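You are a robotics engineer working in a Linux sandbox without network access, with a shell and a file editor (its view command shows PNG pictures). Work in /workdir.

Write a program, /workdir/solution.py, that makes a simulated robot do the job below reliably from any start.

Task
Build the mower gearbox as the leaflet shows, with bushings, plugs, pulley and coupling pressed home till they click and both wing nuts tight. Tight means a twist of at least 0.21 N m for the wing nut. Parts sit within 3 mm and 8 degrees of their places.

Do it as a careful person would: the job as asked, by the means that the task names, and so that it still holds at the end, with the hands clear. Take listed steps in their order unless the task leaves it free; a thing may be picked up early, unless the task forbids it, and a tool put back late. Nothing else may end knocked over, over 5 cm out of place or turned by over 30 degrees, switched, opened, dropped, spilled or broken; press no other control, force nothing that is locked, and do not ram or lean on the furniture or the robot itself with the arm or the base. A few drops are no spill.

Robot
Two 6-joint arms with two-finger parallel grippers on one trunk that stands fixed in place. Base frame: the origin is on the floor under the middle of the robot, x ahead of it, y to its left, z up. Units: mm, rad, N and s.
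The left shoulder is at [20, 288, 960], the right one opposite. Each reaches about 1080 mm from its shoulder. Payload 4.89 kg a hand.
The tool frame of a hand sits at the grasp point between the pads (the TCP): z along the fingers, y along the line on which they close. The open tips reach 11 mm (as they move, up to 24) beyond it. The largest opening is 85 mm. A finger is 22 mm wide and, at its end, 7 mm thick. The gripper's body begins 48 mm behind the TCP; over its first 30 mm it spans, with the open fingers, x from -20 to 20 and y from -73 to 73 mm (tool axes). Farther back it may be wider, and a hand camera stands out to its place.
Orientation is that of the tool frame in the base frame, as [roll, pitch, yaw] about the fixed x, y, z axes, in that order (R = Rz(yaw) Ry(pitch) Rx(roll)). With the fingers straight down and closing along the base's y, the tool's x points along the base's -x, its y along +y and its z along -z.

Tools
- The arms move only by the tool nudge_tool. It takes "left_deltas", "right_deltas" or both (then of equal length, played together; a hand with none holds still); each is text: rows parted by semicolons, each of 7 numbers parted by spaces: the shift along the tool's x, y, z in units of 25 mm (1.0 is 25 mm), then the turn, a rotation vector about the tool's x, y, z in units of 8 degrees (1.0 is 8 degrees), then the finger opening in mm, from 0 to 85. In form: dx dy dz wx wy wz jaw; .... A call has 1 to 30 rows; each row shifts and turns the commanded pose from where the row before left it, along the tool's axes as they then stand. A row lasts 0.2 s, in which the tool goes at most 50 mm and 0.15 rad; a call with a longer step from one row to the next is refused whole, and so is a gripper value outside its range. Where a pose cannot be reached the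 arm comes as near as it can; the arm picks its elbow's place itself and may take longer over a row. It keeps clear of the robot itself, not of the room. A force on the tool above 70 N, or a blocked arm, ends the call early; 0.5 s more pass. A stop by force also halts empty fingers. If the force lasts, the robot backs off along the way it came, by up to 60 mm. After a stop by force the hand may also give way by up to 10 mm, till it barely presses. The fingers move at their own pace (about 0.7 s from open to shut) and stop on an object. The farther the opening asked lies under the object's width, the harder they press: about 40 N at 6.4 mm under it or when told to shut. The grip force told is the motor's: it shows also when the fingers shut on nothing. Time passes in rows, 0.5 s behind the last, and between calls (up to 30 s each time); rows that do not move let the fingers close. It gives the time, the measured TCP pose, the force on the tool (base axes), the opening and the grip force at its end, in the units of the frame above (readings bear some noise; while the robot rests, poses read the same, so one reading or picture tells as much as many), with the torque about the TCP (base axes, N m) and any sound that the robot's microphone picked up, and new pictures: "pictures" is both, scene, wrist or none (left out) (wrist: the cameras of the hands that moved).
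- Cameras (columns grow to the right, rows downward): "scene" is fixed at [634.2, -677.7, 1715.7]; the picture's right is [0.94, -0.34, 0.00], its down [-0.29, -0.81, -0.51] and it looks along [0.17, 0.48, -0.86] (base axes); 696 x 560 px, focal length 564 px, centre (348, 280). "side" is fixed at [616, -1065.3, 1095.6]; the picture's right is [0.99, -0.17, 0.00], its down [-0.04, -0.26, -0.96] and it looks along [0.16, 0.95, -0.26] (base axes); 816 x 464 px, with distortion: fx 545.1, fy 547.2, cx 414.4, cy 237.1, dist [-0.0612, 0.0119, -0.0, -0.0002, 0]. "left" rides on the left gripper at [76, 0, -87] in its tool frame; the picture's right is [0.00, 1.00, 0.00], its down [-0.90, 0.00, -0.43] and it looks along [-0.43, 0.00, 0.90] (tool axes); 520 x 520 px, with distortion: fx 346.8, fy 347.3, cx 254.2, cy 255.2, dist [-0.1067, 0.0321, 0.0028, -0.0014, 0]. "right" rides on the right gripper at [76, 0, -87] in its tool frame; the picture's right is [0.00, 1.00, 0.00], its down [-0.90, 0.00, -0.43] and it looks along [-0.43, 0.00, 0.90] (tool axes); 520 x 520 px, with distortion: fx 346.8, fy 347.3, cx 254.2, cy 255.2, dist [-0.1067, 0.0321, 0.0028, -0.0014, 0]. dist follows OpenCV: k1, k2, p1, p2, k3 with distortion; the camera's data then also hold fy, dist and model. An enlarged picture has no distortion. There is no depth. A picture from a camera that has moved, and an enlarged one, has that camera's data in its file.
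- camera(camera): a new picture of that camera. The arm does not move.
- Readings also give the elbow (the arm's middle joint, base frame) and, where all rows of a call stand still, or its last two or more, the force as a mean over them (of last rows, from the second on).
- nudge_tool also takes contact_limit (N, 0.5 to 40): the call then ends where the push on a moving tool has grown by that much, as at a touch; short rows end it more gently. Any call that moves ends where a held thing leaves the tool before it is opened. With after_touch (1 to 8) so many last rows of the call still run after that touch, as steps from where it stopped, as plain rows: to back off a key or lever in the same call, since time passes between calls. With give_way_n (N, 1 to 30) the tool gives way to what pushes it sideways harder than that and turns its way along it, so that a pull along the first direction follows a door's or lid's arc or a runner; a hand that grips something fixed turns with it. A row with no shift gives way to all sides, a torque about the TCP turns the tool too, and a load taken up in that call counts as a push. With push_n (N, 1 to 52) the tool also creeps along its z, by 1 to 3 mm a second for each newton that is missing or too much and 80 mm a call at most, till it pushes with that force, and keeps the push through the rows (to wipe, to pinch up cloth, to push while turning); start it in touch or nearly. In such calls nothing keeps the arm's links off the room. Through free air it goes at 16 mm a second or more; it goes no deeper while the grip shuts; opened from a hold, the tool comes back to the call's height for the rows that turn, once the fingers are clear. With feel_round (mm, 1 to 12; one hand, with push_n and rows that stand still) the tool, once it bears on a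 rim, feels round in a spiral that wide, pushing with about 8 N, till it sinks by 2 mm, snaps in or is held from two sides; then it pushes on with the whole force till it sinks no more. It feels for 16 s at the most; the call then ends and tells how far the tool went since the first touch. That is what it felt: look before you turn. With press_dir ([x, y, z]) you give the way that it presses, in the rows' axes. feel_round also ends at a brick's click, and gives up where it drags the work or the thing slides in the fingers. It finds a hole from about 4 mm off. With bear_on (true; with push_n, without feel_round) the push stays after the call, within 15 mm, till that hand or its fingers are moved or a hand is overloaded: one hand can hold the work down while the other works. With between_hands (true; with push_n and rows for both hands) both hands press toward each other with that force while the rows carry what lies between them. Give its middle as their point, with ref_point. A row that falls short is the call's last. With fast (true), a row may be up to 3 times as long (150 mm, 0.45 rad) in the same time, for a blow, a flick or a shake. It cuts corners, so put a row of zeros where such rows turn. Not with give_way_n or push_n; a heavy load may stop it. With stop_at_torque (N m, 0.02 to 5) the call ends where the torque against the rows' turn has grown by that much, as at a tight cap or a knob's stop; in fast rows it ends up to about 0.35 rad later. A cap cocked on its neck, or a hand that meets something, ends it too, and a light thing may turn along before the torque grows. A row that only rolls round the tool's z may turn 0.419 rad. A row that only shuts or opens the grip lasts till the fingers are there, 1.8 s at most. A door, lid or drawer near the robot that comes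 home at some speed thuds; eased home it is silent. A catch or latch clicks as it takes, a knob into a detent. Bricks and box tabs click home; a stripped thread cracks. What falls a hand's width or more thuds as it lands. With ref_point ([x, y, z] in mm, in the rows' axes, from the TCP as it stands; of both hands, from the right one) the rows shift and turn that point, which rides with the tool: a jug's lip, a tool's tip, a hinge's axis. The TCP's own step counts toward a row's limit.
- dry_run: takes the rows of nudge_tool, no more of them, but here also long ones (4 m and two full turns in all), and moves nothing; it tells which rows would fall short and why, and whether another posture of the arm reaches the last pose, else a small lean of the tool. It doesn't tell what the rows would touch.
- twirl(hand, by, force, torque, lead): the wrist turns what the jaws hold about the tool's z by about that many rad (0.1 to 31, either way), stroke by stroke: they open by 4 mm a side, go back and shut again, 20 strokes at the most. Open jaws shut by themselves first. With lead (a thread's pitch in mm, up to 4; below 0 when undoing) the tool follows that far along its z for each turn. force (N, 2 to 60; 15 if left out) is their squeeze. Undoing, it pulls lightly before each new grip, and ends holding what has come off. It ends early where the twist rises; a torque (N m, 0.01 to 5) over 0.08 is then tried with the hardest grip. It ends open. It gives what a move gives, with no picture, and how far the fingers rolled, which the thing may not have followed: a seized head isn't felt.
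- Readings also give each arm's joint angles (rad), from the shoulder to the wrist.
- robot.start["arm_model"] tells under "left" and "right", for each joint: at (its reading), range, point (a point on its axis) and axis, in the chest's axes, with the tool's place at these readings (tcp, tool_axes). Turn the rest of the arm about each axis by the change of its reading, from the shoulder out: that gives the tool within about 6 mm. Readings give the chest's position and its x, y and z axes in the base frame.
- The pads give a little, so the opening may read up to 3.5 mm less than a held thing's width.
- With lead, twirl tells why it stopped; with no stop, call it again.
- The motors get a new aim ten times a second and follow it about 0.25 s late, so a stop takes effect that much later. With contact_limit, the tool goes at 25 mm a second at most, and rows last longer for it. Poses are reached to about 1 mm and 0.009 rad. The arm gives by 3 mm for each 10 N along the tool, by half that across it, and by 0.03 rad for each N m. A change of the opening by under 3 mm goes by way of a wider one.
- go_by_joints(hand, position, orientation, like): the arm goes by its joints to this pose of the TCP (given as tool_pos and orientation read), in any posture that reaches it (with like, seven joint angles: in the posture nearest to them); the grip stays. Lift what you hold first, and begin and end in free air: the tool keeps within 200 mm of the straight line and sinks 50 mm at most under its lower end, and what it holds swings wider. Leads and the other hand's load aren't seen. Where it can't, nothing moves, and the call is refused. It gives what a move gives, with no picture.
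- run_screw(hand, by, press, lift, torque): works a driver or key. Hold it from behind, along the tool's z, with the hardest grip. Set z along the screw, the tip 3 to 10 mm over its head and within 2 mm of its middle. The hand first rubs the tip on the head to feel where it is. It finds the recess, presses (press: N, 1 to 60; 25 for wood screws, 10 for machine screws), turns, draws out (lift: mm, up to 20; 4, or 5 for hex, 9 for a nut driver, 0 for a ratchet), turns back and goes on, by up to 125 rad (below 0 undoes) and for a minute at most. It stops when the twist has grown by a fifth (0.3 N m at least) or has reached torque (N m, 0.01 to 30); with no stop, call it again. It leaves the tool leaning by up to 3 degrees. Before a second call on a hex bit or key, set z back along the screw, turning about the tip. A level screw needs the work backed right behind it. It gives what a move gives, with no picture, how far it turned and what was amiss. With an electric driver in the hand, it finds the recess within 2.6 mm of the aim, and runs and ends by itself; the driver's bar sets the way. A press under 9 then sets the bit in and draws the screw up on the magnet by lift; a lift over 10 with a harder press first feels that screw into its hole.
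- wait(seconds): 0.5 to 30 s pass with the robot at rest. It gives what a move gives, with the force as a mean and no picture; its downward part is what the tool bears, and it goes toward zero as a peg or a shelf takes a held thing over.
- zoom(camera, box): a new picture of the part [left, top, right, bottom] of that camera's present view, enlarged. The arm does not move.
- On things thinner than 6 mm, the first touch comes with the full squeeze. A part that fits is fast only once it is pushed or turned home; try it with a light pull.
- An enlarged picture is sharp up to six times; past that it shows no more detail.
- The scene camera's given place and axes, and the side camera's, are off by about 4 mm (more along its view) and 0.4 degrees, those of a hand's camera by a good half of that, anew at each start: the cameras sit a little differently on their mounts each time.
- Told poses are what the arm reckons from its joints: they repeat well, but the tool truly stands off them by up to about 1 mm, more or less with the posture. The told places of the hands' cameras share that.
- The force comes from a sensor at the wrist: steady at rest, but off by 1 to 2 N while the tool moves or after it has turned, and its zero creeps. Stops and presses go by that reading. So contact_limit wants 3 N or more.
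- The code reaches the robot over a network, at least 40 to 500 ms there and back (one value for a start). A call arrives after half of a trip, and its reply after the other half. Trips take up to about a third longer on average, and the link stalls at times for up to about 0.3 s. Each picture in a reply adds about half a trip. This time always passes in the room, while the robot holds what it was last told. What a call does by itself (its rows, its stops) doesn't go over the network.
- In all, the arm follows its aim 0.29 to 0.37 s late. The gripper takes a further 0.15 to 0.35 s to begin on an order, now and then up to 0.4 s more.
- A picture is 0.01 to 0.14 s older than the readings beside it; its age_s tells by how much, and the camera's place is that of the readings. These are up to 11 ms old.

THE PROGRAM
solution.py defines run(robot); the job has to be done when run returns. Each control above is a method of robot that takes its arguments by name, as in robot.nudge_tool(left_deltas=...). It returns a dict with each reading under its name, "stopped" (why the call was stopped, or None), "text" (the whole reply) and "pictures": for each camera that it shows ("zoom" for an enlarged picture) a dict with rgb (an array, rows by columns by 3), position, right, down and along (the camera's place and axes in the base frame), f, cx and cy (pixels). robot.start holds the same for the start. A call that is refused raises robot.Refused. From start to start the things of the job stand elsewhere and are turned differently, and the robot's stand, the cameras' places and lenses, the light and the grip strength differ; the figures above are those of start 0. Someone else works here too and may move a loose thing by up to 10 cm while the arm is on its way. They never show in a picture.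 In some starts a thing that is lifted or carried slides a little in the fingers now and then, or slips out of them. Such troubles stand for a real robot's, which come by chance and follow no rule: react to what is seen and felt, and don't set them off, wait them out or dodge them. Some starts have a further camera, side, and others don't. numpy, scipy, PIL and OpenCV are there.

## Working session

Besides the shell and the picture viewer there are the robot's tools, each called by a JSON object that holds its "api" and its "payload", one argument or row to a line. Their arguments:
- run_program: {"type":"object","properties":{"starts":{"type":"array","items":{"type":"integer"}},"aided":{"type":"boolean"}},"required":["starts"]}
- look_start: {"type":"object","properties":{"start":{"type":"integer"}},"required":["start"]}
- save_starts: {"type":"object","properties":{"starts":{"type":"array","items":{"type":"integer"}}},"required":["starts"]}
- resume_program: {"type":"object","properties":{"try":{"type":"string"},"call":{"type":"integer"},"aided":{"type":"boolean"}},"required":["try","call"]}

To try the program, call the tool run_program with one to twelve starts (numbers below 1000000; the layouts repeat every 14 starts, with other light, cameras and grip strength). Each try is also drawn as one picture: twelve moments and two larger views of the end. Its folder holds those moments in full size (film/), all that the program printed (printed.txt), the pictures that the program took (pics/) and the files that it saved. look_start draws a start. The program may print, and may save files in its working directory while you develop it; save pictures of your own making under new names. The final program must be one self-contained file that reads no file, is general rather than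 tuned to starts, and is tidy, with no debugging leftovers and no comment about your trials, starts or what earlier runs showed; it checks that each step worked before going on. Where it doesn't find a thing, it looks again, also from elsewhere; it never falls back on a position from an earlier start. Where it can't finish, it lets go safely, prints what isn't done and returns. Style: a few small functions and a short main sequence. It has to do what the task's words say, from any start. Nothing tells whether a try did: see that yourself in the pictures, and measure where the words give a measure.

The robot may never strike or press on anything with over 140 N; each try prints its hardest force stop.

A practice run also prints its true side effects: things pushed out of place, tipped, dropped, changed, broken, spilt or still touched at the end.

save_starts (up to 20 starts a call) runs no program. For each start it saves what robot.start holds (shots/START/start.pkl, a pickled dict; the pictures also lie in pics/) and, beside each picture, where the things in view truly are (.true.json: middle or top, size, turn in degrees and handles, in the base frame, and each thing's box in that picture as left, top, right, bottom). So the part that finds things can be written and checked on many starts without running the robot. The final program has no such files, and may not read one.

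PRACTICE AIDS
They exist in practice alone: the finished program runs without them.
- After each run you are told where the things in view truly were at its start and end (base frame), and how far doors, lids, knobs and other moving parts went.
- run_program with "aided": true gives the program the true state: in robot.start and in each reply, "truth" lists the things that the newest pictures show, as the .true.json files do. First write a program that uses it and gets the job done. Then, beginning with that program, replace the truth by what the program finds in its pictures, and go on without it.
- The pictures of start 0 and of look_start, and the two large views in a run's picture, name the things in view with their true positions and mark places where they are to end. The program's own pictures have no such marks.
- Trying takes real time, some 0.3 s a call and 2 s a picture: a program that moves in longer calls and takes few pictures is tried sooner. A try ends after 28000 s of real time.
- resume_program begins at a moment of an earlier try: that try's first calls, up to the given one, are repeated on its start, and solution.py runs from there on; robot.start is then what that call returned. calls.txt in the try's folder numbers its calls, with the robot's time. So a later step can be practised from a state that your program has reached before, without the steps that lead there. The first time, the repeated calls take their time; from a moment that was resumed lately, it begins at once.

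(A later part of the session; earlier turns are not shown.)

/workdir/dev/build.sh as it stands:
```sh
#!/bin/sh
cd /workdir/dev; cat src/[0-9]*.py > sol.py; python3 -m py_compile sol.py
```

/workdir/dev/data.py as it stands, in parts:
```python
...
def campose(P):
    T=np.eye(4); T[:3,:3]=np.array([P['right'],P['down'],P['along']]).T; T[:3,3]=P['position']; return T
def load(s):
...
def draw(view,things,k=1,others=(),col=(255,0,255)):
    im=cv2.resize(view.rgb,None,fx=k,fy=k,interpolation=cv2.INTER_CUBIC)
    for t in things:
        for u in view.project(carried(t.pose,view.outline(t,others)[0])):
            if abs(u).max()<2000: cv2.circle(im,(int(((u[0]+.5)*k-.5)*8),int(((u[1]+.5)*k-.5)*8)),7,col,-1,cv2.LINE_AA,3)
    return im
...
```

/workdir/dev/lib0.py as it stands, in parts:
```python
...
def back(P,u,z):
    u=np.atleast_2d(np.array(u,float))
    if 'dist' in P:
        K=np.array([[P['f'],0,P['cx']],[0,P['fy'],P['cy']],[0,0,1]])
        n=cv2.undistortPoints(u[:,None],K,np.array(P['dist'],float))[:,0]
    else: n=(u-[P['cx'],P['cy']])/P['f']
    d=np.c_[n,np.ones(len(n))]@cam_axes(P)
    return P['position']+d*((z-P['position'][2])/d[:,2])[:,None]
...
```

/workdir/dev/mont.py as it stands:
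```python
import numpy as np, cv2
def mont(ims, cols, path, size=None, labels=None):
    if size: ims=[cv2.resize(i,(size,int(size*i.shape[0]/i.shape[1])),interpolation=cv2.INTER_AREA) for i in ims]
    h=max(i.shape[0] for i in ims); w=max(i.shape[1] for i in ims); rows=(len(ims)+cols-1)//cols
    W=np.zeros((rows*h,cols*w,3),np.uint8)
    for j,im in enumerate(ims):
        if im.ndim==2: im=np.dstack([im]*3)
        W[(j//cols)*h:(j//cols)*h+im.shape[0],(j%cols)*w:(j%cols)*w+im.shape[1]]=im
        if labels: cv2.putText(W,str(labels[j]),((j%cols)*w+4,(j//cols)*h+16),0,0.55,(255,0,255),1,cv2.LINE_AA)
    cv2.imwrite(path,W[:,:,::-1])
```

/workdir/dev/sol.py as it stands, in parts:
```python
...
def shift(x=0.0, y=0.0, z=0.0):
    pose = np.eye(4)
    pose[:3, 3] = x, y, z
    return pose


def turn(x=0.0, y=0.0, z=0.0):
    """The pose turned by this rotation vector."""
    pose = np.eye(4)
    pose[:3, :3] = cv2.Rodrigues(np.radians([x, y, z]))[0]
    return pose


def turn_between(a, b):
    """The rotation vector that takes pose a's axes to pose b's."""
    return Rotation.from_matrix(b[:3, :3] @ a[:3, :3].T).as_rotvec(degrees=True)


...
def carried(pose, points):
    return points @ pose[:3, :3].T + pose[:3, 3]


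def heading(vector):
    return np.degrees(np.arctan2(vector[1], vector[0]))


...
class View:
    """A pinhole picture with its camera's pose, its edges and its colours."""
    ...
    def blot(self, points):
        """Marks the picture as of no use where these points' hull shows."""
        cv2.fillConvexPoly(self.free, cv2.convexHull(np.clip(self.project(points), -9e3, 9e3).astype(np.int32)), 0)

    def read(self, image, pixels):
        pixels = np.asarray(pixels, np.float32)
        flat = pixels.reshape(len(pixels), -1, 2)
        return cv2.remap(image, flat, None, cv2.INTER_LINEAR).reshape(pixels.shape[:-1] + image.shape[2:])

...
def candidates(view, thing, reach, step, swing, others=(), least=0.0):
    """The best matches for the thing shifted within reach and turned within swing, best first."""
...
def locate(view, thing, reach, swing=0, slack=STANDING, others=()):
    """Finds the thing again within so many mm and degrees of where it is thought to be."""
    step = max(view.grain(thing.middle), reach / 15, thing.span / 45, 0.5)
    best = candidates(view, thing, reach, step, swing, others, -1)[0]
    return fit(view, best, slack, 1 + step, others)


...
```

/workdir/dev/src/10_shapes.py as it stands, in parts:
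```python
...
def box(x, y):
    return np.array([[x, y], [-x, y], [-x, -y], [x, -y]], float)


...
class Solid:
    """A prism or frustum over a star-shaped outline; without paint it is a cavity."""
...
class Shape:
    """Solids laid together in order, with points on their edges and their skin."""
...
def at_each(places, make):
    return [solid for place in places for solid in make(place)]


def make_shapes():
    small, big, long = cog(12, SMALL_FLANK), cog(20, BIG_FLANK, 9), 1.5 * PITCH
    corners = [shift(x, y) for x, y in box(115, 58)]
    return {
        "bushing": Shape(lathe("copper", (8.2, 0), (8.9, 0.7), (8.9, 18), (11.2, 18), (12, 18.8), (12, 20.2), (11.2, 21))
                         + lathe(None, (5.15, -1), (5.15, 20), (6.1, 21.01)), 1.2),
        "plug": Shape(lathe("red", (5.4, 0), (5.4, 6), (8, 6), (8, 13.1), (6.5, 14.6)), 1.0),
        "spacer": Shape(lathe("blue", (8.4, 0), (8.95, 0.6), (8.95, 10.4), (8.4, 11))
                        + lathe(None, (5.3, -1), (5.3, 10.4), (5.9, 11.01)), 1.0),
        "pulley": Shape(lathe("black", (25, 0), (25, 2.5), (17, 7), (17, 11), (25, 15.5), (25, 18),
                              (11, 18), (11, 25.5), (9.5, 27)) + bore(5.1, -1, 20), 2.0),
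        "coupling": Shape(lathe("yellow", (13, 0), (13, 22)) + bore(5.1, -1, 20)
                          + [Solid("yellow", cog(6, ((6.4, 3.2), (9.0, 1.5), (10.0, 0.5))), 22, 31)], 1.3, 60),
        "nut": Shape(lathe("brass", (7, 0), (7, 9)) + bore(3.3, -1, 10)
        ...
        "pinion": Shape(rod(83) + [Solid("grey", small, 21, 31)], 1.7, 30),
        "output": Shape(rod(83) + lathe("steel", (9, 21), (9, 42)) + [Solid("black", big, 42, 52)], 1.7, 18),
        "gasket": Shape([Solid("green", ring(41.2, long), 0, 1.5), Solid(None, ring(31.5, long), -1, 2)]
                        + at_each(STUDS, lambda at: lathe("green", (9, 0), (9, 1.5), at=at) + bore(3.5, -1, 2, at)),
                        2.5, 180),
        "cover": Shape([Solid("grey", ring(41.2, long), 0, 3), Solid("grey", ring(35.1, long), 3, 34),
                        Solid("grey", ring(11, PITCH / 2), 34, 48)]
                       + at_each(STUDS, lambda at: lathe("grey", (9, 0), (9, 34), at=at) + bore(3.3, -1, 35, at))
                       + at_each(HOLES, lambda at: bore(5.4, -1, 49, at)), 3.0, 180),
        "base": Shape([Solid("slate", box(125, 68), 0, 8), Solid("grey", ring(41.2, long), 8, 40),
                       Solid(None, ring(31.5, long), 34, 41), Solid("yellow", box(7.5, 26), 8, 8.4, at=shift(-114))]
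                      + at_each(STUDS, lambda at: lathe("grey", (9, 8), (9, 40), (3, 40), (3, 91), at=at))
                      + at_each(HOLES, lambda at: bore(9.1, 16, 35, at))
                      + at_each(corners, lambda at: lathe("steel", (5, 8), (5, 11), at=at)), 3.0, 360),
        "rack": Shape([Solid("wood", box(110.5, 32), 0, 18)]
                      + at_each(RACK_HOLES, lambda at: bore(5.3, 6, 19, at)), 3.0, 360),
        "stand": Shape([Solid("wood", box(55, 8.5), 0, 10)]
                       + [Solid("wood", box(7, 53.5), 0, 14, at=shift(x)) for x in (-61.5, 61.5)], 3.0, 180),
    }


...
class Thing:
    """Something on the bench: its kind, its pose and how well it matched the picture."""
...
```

View /workdir/pics/m.png

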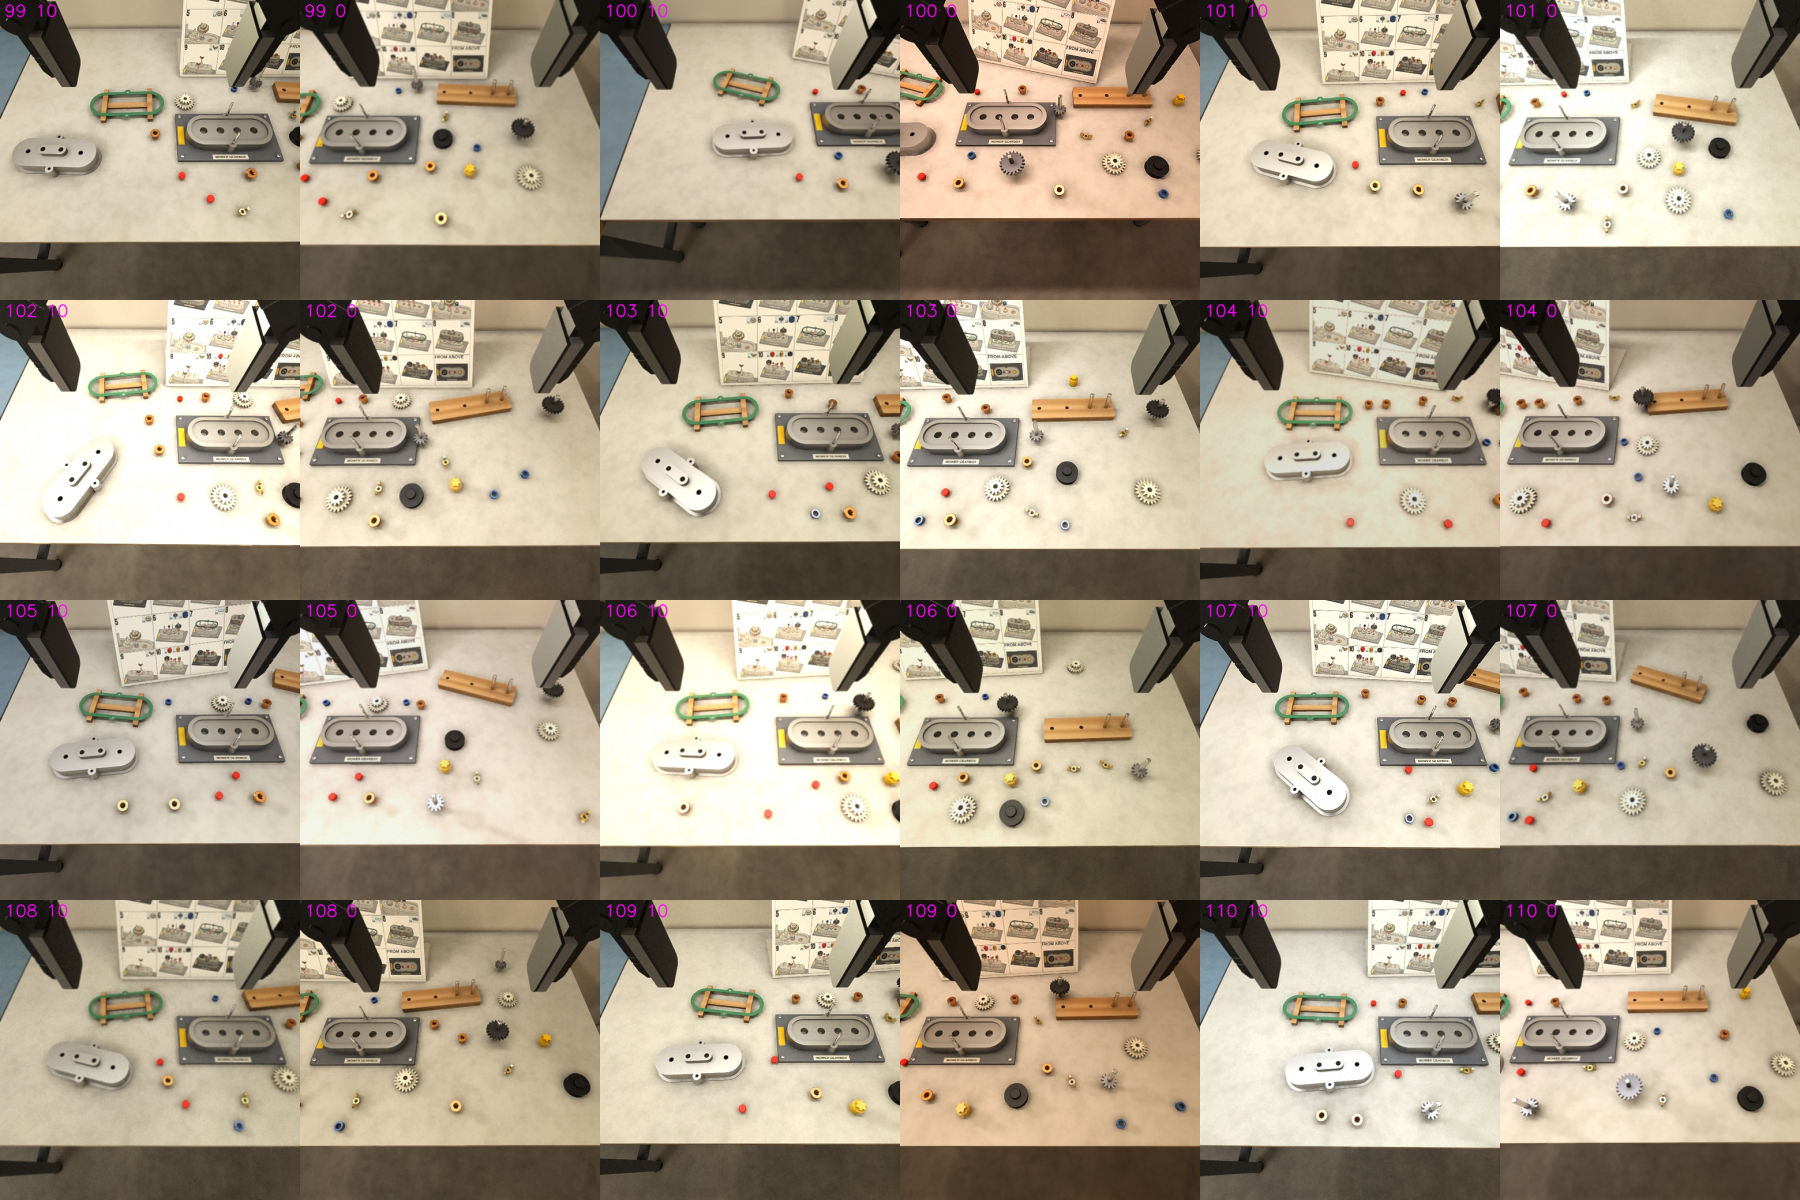

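```bash
cd /workdir/dev; export OMP_NUM_THREADS=1 OPENBLAS_NUM_THREADS=1
python3 - <<'E'
p='src/10_shapes.py'; s=open(p).read()
s=s.replace('''    corners = [shift(x, y) for x, y in box(115, 58)]
''','''    corners = [shift(x, y) for x, y in box(115, 58)]
    slope = turn(y=-59.5)
    panels = [slope @ shift(50.5 + 87 * row, 101.3 * (column - 1.5)) for row in range(3) for column in range(4)]
''')
s=s.replace('''3.0, 180),
    }
''','''3.0, 180),
        "leaflet": Shape([Solid("cream", box(150, 210), -2, 0, at=slope @ shift(150))]
                         + at_each(panels, lambda at: [Solid("cream", box(43.1, 50.2), 0, 1, at=at)])
                         + [Solid("slate", box(26.5, 46), 1, 2, at=slope @ shift(40.5, -153))], 6.0, 360),
    }
''')
open(p,'w').write(s)
E
cat > src/15_hand.py <<'E'

# ---------------------------------------------------------------- the hand

TOLD_MOUNT = np.array([[0, -0.9029, -0.4298, 76], [1, 0, 0, 0], [0, -0.4298, 0.9029, -87], [0, 0, 0, 1]])


def tip_depth(opening):
    """How far the fingertips reach beyond the TCP."""
    return np.interp(opening, (25, 40, 55, 70, 85), (24, 22.5, 20, 16.3, 10.9))


def hand_boxes(inner, outer, margin=0.0):
    """The low and high corners, in the tool's frame, of what the hand fills while its opening
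    goes from inner to outer. The margin counts once at the fingertips and more farther back."""
    tip, near, far = tip_depth(inner), inner / 2, outer / 2
    finger = [(-11, near, tip - 7, 11, far + 7, tip, 1), (-11, near, tip - 36, 11, far + 13, tip - 7, 1),
              (-14, near + 4, tip - 50, 14, far + 26, tip - 34, 1.5), (-20, near + 4, -52, 20, far + 41, tip - 50, 2),
              (-20, 0, -80, 20, min(far + 55, 75), -46, 2)]
    parts = finger + [(x0, -y1, z0, x1, -y0, z1, k) for x0, y0, z0, x1, y1, z1, k in finger]
    parts += [(-38, -45, -300, 38, 45, -75, 3), (-57, -17, -118, -33, 17, -78, 3), (30, -20, -125, 100, 20, -76, 3)]
    parts = np.array(parts, float)
    grown = margin * parts[:, 6:] * (1, 1, 0)
    return np.stack([parts[:, :3] - grown, parts[:, 3:6] + grown], 1)


def corners(boxes):
    return np.stack([boxes[..., pick, range(3)] for pick in itertools.product((0, 1), repeat=3)], -2)
E
sh build.sh; cat > t6.py <<'E'
from data import *
import time
st=pickle.load(open('../shots/0/start.pkl','rb')); 
for side in ('left','right'):
    T=np.eye(4); T[:3,:3]=Rotation.from_euler('xyz',st[side+'_orientation']).as_matrix(); T[:3,3]=st[side+'_tool_pos']
    print((inv(T)@campose(st['pictures'][side])).round(4).tolist())
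def mk(d):
    v=View(d['P'],d['T']); tool=d['T']@inv(TOLD_MOUNT)
    for c in corners(hand_boxes(85,85,1)[[0,1,2,3,5,6,7,8]]): v.blot(carried(tool,c))
    return v
ims=[];lab=[];OUT={}
for s in range(99,112):
    D=load(s); r,l=mk(D['views'][0]),mk(D['views'][10]); res={}
    for kind,v,pose,reach,swing in (('base',r,shift(850,-100,740)@turn(z=-90),(130,150),20),('rack',r,shift(950,-400,740)@turn(z=-90),(150,180),30),
        ('cover',l,shift(770,240,740),(150,200),90),('gasket',l,shift(950,200,754)@turn(z=90),(130,150),90),('leaflet',r,shift(1050,-60,740),(100,200),20),('leaflet',l,shift(1050,-60,740),(100,200),20)):
        t0=time.process_time()
        c=candidates(v,Thing(kind,pose),reach,6,swing,least=-1)
        f=locate(v,c[0],9,3)
        res[kind+('L' if kind=='leaflet' and v is l else '')]=f
        print('%s %.2f/%.2f %.2f (%.0f %.0f %.1f) %.1fs'%(kind[:2],c[0].score,c[1].score,f.score,*f.pose[:2,3],heading(f.pose[:,0]),time.process_time()-t0),end=' | ')
    print(); OUT[s]={k:t.pose for k,t in res.items()}
    if s in(99,102,108,104):
        for v,ks in ((l,('cover','gasket','leafletL')),(r,('base','rack','leaflet'))):
            im=draw(v,[res[k] for k in ks]); im[v.free==0]//=2; ims.append(im[::-1,::-1].copy())
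pickle.dump(OUT,open('BIG.pkl','wb'))
mont(ims,4,'../pics/m.png',450)
E
python3 t6.py
```

```text
[[0.0014, -0.9028, -0.43, 76.1989], [1.0, 0.001, 0.0011, -0.6699], [-0.0007, -0.43, 0.9028, -86.8004], [0.0, 0.0, 0.0, 1.0]]
[[0.0013, -0.9022, -0.4313, 75.8741], [1.0, 0.0007, 0.0014, -0.4663], [-0.0011, -0.4313, 0.9022, -87.0482], [0.0, 0.0, 0.0, 1.0]]
ba 0.56/0.25 0.62 (831 -53 -90.2) 0.4s | ra 0.69/0.35 0.70 (969 -332 -92.9) 0.3s | co 0.47/0.32 0.71 (778 358 88.0) 0.5s | ga 0.54/0.15 0.73 (934 204 92.1) 0.2s | le 0.46/0.28 0.50 (1046 -163 0.4) 0.2s | le 0.22/0.21 0.18 (981 156 3.9) 0.2s | 
ba 0.56/0.18 0.66 (877 -149 -90.3) 0.3s | ra 0.62/0.45 0.74 (959 -433 -90.4) 0.3s | co 0.45/0.24 0.59 (824 133 -87.7) 0.6s | ga 0.49/0.13 0.67 (1005 154 72.8) 0.3s | le 0.53/0.25 0.62 (1085 -196 -17.0) 0.3s | le 0.26/0.25 0.24 (959 -62 -11.6) 0.3s | 
ba 0.57/0.27 0.64 (828 -54 -89.9) 0.3s | ra 0.70/0.11 0.75 (919 -381 -99.2) 0.3s | co 0.41/0.36 0.71 (761 274 75.3) 0.5s | ga 0.56/0.16 0.75 (910 223 96.1) 0.3s | le 0.23/0.22 0.16 (989 -273 -11.4) 0.2s | le 0.42/0.27 0.61 (1027 17 1.5) 0.3s | 
ba 0.55/0.27 0.61 (826 -53 -89.5) 0.4s | ra 0.62/0.11 0.74 (929 -312 -78.4) 0.2s | co 0.49/0.21 0.62 (725 291 -30.7) 0.4s | ga 0.53/0.13 0.68 (1006 225 97.1) 0.2s | le 0.39/0.26 0.60 (1008 -114 1.9) 0.2s | le 0.23/0.21 0.20 (1089 112 -14.8) 0.2s | 
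ba 0.59/0.28 0.71 (826 -52 -90.2) 0.3s | ra 0.67/0.10 0.78 (920 -321 -88.6) 0.3s | co 0.39/0.38 0.66 (721 294 55.7) 0.5s | ga 0.53/0.13 0.74 (910 220 96.0) 0.3s | le 0.25/0.24 0.62 (1010 17 2.4) 0.2s | le 0.41/0.26 0.48 (1022 20 0.3) 0.2s | 
ba 0.55/0.27 0.67 (830 -50 -90.0) 0.2s | ra 0.56/0.50 0.69 (948 -362 -85.0) 0.3s | co 0.42/0.39 0.61 (767 237 -86.7) 0.4s | ga 0.54/0.16 0.67 (910 236 89.2) 0.2s | le 0.23/0.20 0.24 (967 -260 -0.3) 0.2s | le 0.38/0.26 0.54 (1036 66 -11.2) 0.2s | 
ba 0.55/0.20 0.67 (830 -52 -89.8) 0.3s | ra 0.65/0.00 0.75 (999 -335 -108.6) 0.3s | co 0.48/0.35 0.67 (774 271 -84.7) 0.4s | ga 0.54/0.12 0.72 (928 236 82.9) 0.2s | le 0.26/0.24 0.27 (1094 -187 13.4) 0.2s | le 0.49/0.26 0.45 (1056 23 8.9) 0.2s | 
ba 0.60/0.17 0.64 (826 -52 -89.5) 0.3s | ra 0.65/0.42 0.73 (857 -357 -87.7) 0.3s | co 0.39/0.37 0.48 (775 270 86.8) 0.4s | ga 0.46/0.12 0.49 (929 245 95.0) 0.2s | le 0.30/0.22 0.30 (1080 -233 8.9) 0.2s | le 0.31/0.29 0.43 (1055 -26 4.1) 0.2s | 
ba 0.53/0.23 0.64 (830 -51 -90.0) 0.3s | ra 0.63/0.52 0.71 (1013 -309 -112.2) 0.3s | co 0.47/0.35 0.75 (727 232 51.7) 0.4s | ga 0.56/0.23 0.68 (929 249 90.0) 0.2s | le 0.24/0.19 0.21 (986 -259 -4.3) 0.2s | le 0.41/0.27 0.70 (1043 55 -4.7) 0.2s | 
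ba 0.58/0.20 0.58 (827 -52 -89.7) 0.3s | ra 0.61/0.22 0.71 (960 -231 -82.7) 0.2s | co 0.41/0.38 0.58 (756 280 75.6) 0.5s | ga 0.51/0.14 0.68 (931 209 97.2) 0.3s | le 0.24/0.23 0.18 (982 -158 -11.6) 0.3s | le 0.43/0.29 0.56 (1041 25 -0.8) 0.3s | 
ba 0.53/0.27 0.67 (830 -55 -90.1) 0.3s | ra 0.61/0.14 0.74 (924 -387 -88.8) 0.2s | co 0.43/0.30 0.69 (762 255 -87.5) 0.4s | ga 0.55/0.13 0.72 (941 206 82.2) 0.3s | le 0.34/0.32 0.59 (1060 -139 5.2) 0.3s | le 0.23/0.22 0.31 (1077 -136 8.8) 0.2s | 
ba 0.58/0.26 0.65 (834 -52 -89.6) 0.4s | ra 0.63/0.18 0.72 (949 -306 -89.0) 0.3s | co 0.50/0.36 0.71 (745 188 -84.6) 0.5s | ga 0.53/0.13 0.74 (925 229 87.3) 0.2s | le 0.30/0.28 0.43 (1079 -108 -2.3) 0.2s | le 0.24/0.23 0.30 (979 99 -0.1) 0.2s | 
ba 0.59/0.25 0.68 (831 -99 -90.2) 0.2s | ra 0.67/0.24 0.74 (907 -378 -87.4) 0.2s | co 0.42/0.21 0.69 (728 230 0.9) 0.4s | ga 0.50/0.12 0.72 (951 201 114.3) 0.2s | le 0.42/0.25 0.38 (1056 -137 -7.3) 0.2s | le 0.24/0.22 0.21 (947 -21 -3.4) 0.2s | 
```

View /workdir/pics/m.png

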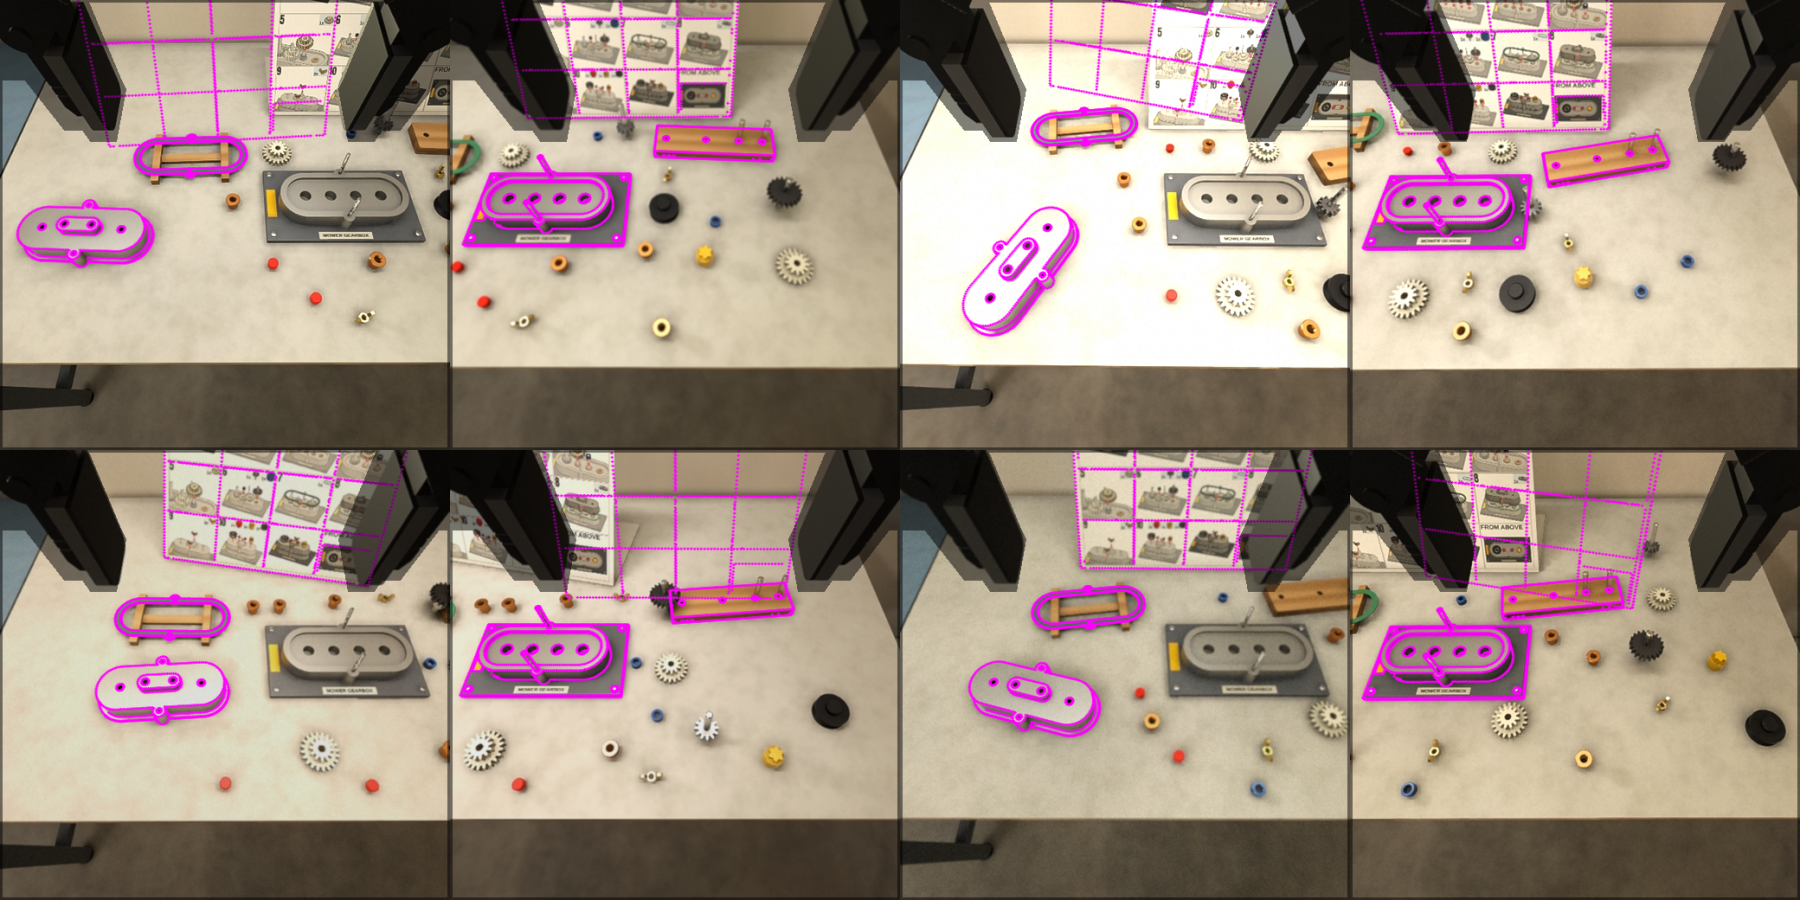

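```bash
cd /workdir/dev
cat e11.py e12.py | cut -c1-220 | head -70; cat ../runs/*/printed.txt | grep -o "stopped[^|]*\|stop [a-z][^|]*" | cut -c1-150 | sort | uniq -c | sort -rn | head; grep -h -i "left the\|leaves\|lost\|slip" ../runs/*/printed.txt | cut -c1-330 | head -5
export OMP_NUM_THREADS=1; cat > /tmp/w.py <<'E'
import sys; sys.path.insert(0,'/workdir/dev')
from data import *
for s in range(99,112,2):
    D=load(s)
    for side in ('left','right'):
        E=[]
        for v in D['views']:
            if v['side']==side:
                t=v['T']@inv(TOLD_MOUNT); m=shift(*v['p']); m[:3,:3]=v['R']
                E.append([*(v['p']-t[:3,3]),*turn_between(t,m)])
        print(s,side,np.mean(E,0),np.std(E,0),[round(v['P']['f']) for v in D['views'] if v['side']==side][:2])
print({k:v for k,v in D['start'].items() if k not in('arm_model','text','truth')})
E
python3 /tmp/w.py
```

```text
def up(a,z=900): a.go([a.p[0],a.p[1],z])
def run(robot):
    a = Arm(robot,'right'); b=Arm(robot,'left')
    b.mv([450,450,1100],0,0)
    a.mv([650,0,900],25.7,0,jaw=36)
    off=pick(a,(714.4,212.7),43,5,22,25.7,0,op=36,lift=50); a.mv([700,100,905],60)
    over(a,(829.6,-100.1),838,off,90,0,pictures='wrist'); sink(a,25,8,'cover',pictures='wrist'); sink(a,34,8,'cover')
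    print('cover foot',a.p-off)
    for k in range(3):
        if a.p[2]-off[2]<783.5: break
        a.rel([0,0,0],3,push_n=10,feel_round=2); a.show('feel')
    print('cover foot',a.p-off)
    a.grip(32); a.rel([0,0,70],4,pictures='wrist')
def up(a,z=900): a.go([a.p[0],a.p[1],z])
def run(robot):
    a = Arm(robot,'right'); b=Arm(robot,'left')
    off=pick(a,(692.3,-369.9),14,4,32,-2,0,op=44,lift=110)
    over(a,(789.5,-100.1),835,off,0,0,pictures='wrist'); 
    zoom_at(robot,'right',a.rep['pictures']['right'],(789.5,-100,838),50)
    sink(a,12,4,'nut',pictures='wrist'); print('foot',a.p-off)
    zoom_at(robot,'right',a.rep['pictures']['right'],(789.5,-100,838),50)
    for k in range(6):
        a.take(robot.twirl(hand='right',by=6.28,lead=1.5,torque=0.3)); print(a.rep['text'][-420:]); a.show('twirl'); print('foot',a.p-off, a.yp())
        P=robot.camera(camera='right')['pictures']['right']
        zoom_at(robot,'right',P,(789.5,-100,832),50)
        if a.rep['stopped']: break
     11 stopped in row 4 (right hand): 
     11 stopped in row 11 (right hand): 
      8 stopped in row 6 (right hand): 
      5 stopped in row 3 (right hand): it sank and bears again, or is held from two sides; the commanded pose is now the measured one
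      3 stopped in row 5 (right hand): 
      3 stopped in row 3 (right hand): 
      3 stopped in row 3 (left hand): it sank and bears again, or is held from two sides; the commanded pose is now the measured one
      3 stopped in row 19 (right hand): 
      3 stopped in row 10 (right hand): 
      2 stopped: the grip shut on nothing
LOST flanged bushing
LOST flanged bushing
LOST flanged bushing
LOST flanged bushing
LOST flanged bushing
99 left [-0.45  0.82 -0.04  0.06  0.02  0.06] [0.2  0.13 0.2  0.04 0.04 0.02] [375, 744]
99 right [-0.25  0.56 -0.06  0.01  0.01  0.06] [0.2  0.2  0.2  0.03 0.03 0.03] [375, 744]
101 left [-0.92 -0.1   0.07  0.05  0.01  0.01] [0.13 0.13 0.18 0.06 0.06 0.03] [375, 744]
101 right [-0.62  0.09 -0.08  0.03  0.06  0.04] [0.09 0.12 0.15 0.04 0.04 0.04] [375, 744]
103 left [-0.05  0.72 -0.17 -0.    0.04 -0.  ] [0.13 0.15 0.24 0.06 0.07 0.04] [375, 744]
103 right [ 0.04  0.21 -0.23 -0.01  0.08  0.01] [0.17 0.19 0.31 0.04 0.06 0.02] [375, 744]
105 left [-0.09  0.98 -0.15  0.06  0.12 -0.01] [0.21 0.16 0.23 0.04 0.04 0.02] [375, 744]
105 right [-0.13  0.46 -0.27  0.05  0.1  -0.01] [0.13 0.16 0.17 0.04 0.04 0.03] [375, 744]
107 left [-0.95 -0.38 -0.02  0.03  0.02 -0.01] [0.12 0.07 0.12 0.03 0.06 0.04] [375, 744]
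107 right [-0.77 -0.13 -0.2   0.01  0.04 -0.01] [0.2  0.23 0.19 0.05 0.05 0.04] [375, 744]
109 left [-0.48  0.87 -0.12  0.01  0.07  0.06] [0.14 0.3  0.14 0.05 0.09 0.01] [375, 744]
109 right [-0.27  0.63 -0.14  0.01  0.09  0.07] [0.13 0.19 0.22 0.04 0.07 0.04] [375, 744]
111 left [ 0.31 -0.46  0.01 -0.02  0.08  0.06] [0.2  0.05 0.14 0.06 0.05 0.05] [375, 744]
111 right [-0.21 -0.36 -0.19 -0.02  0.1   0.05] [0.11 0.07 0.15 0.04 0.05 0.04] [375, 744]
{'stopped': None, 'clock': 0.0, 'left_tool_pos': [553.7, 83.7, 1036.7], 'left_orientation': [3.14, 0.0, 3.14], 'left_contact_force': [0.0, 0.0, 0.0], 'left_torque': [0.0, 0.0, 0.0], 'left_grip_width': 85.3, 'left_gripper_force': 0.1, 'left_joint angles': [0.372, 0.243, 0.0, 1.569, 1.81, 1.573, 0.37], 'left_elbow': [152.0, 376.1, 1372.8], 'right_tool_pos': [479.4, -401.2, 1125.0], 'right_orientation': [-3.142, 0.0, -3.141], 'right_contact_force': [0.0, 0.0, 0.0], 'right_torque': [0.0, 0.0, 0.0], 'right_grip_width': 85.3, 'right_gripper_force': 0.1, 'right_joint angles': [-0.281, -0.223, 0.0, 1.813, 1.59, 1.571, -0.281], 'right_elbow': [-28.0, -386.8, 1374.0], 'chest position': [-0.1, -0.0, 959.9], 'chest axes': [[1.0, 0.0, 0.0], [0.0, 1.0, 0.0], [0.0, 0.0, 1.0]]}
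```

```bash
cd /workdir/dev; grep -l "twirl\|stop_at_torque" e*.py; cat e14.py | cut -c1-200 | head -40; grep -h "stopped in row" ../runs/*/printed.txt | grep -o "stopped in row.*" | cut -c1-260 | sed 's/row [0-9]*/row N/' | sort | uniq -c | sort -rn | head -12
```

```text
e12.py
def up(a,z=900): a.go([a.p[0],a.p[1],z])
def heard(a): return [l for l in a.rep['text'].split('\n') if 'heard' in l]
def ramp(a,d,n,tag,stop=True):
    a.rel([0,0,0],3); F0=np.array(a.rep['right_mean force']); out=[]; p0=a.p.copy()
    for k in range(n):
        a.rel(d,hold=3); F=np.array(a.rep['right_mean force'])-F0
        out.append(f'{F@np.array(d)/-np.linalg.norm(d):.1f}'+(f'({F[0]:.1f},{F[1]:.1f})' if d[2] else '')+''.join(heard(a)).replace('heard: ','!'))
        if heard(a) and stop: break
    print(tag,p0,a.p-p0,' '.join(out)); a.rel(-np.array(d)*(k+1),3); print('   back',heard(a))
def run(robot):
    a = Arm(robot,'right'); up(a); 
    for nm,xy,hg,dep,w,tgt,z,d,top,yaw in (('coupling',(649.1,-458.9),18,2,26,H(4)+[.4,0],842,9,851,90),('pulley',(708.1,-283.9),23,2,22,H(1)+[.4,0],842,9,847.5,90),('plug',(655.1,-65.9),11,2,16,H(2)+
        off=pick(a,xy,hg,dep,w,yaw,lift=130); over(a,tgt,z,off,yaw); ramp0=a.p.copy()
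        sink(a,d,5,nm); print('   foot',a.p-off)
        a.grip(w+8); print(heard(a)); a.rel([0,0,25],1,pictures='wrist'); print([(t['name'],t['centre'],t['tilt']) for t in a.rep['truth'] if nm in t['name']])
        zoom_at(robot,'right',a.rep['pictures']['right'],(*tgt,835),60)
        a.go([*tgt,top+24+22],jaw=0,hold=3); sink(a,18,3,'near'); ramp(a,[0,0,-1],16,'press')
        ramp(a,[0,0,-2],12,'hard'); ramp(a,[0,0,-1],14,'again'); up(a)
     48 stopped in row N (right hand): 
      6 stopped in row N (left hand): 
      5 stopped in row N (right hand): the force on the tool changed by as much as was asked; the commanded pose now lies on the row's line, as far along as the tool got
      5 stopped in row N (right hand): it sank and bears again, or is held from two sides; the commanded pose is now the measured one
      3 stopped in row N (left hand): it sank and bears again, or is held from two sides; the commanded pose is now the measured one
      1 stopped in row N (right hand): the torque grew by the amount asked; the commanded pose is now the measured one
```

```bash
cd /workdir; for r in runs/0{18,19,20,21,22}*; do echo $r; head -c 300 $r/printed.txt | head -2 | cut -c1-200; done; ls runs/020*/; grep -l "stop_at_torque" runs/*/*.py runs/*/calls.txt 2>/dev/null | head; f=$(grep -l "stop_at_torque" runs/*/calls.txt | tail -1); tail -14 $f | cut -c1-260
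```

```text
runs/018_start14
grip t 413.2 p [ 691.6 -369.5  773. ] F [ 0.   2.6 -1.6] T [-0.4  -0.04  0.05] w 32.0 20.1 
   err [ 0.5 -1.   0. ]
runs/019_start14
grip t 453.4 p [789.8 -99.9 854.6] F [ 0.1 -1.   0.6] T [ 0.19  0.04 -0.02] w 32.0 21.0 
turn 0 t 456.9 p [789.9 -99.8 854.1] F [ 0.3  6.2 -0.1] T [-0.54 -0.14  0.09] w 32.0 20.5 
runs/020_start14
down t 637.1 p [789.9 -99.6 841.8] F [ 1.1 -2.6  1.9] T [ 0.42  0.19 -0.06] w 21.6 0.1 
grip t 639.0 p [789.9 -99.7 841.9] F [ 0.7 -2.8  1.7] T [ 0.43  0.14 -0.06] w 14.0 21.0 
runs/021_start14
grip t 702.3 p [654.6 -66.  770.6] F [ 0.5 -1.9  0.7] T [ 0.31  0.11 -0.04] w 15.6 21.4 
   err [ 0.1  -0.15  0.  ]
runs/022_start14
grip t 10.8 p [714.5 -61.4 773.6] F [-0.1 -0.2  0.4] T [ 0.03 -0.01  0.01] w 0.0 16.7 
   err [ 0.1   0.15 -0.2 ]
calls.txt
film
film.png
pics
printed.txt
solution.py
runs/019_start14/solution.py
```

```bash
cd /workdir; awk '/^def run/{f=1} f' runs/019_start14/solution.py | cut -c1-230; grep -v "^\[" runs/019_start14/printed.txt | cut -c1-170 | grep "turn" | tail -8
```

```text
def run(robot):
    a = Arm(robot,'right')
    a.grip(42)
    z=821.5+10+23.3
    S=np.array([789.6,-100.1])
    for k in range(16):
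        a.mv([*S,z],39.7,0,hold=1); a.grip(0); a.show('grip'); T0=a.T[2]; z0=a.p[2]
        if a.width<30: break
        a.send([[0,0,0,0,0,15/8,0]]*12,stop_at_torque=0.3,push_n=2); a.show(f'turn {k}'); print('  yaw',a.yp(),'dz',a.p[2]-z0,'dT',a.T[2]-T0)
        st=a.rep['stopped']
        z=a.p[2]
        if st: break
        a.grip(42)
        a.mv([*S,z],-50,0)
    for k in range(4):
        a.take(robot.wait(seconds=0.5)); print('T',a.T[2]-T0,a.yp())
        a.send([[0,0,0,0,0,1/8,0]]*1); a.show('more')
    a.grip(42); a.rel([0,0,10],1,pictures='wrist')
    zoom_at(robot,'right',a.rep['pictures']['right'],(789.5,-100,825),50)
turn 5 t 530.8 p [789.9 -99.7 851. ] F [-0.5  5.9  1.7] T [-0.53 -0.14  0.07] w 32.0 20.7 
turn 6 t 545.7 p [790.3 -99.7 850.8] F [-0.5  5.9  1.7] T [-0.51 -0.13  0.07] w 32.0 20.5 
turn 7 t 560.2 p [790.  -99.3 849.8] F [-0.8  5.6  2.6] T [-0.56 -0.11  0.07] w 32.0 20.8 
turn 8 t 574.5 p [789.8 -99.6 849.4] F [1.9 1.9 0.4] T [-0.67 -0.26  0.08] w 32.0 20.7 
turn 9 t 589.5 p [790.6 -99.1 849.3] F [3.2 7.5 2. ] T [-0.46 -0.24  0.08] w 32.0 21.1 
turn 10 t 605.1 p [790.1 -99.5 848.5] F [2.  3.5 0.9] T [-0.7  -0.22  0.07] w 32.0 21.0 
turn 11 t 620.5 p [789.9 -99.7 847.9] F [2.  6.8 1.7] T [-0.52 -0.09  0.15] w 32.0 20.8 
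turn 12 t 634.5 p [ 789.8 -100.2  849.9] F [ 0.8  2.7 -1.9] T [-0.4  -0.05  0.01] w 5.7 20.3 stopped in row 9 (right hand): the torque grew by the amount asked; the comma
```

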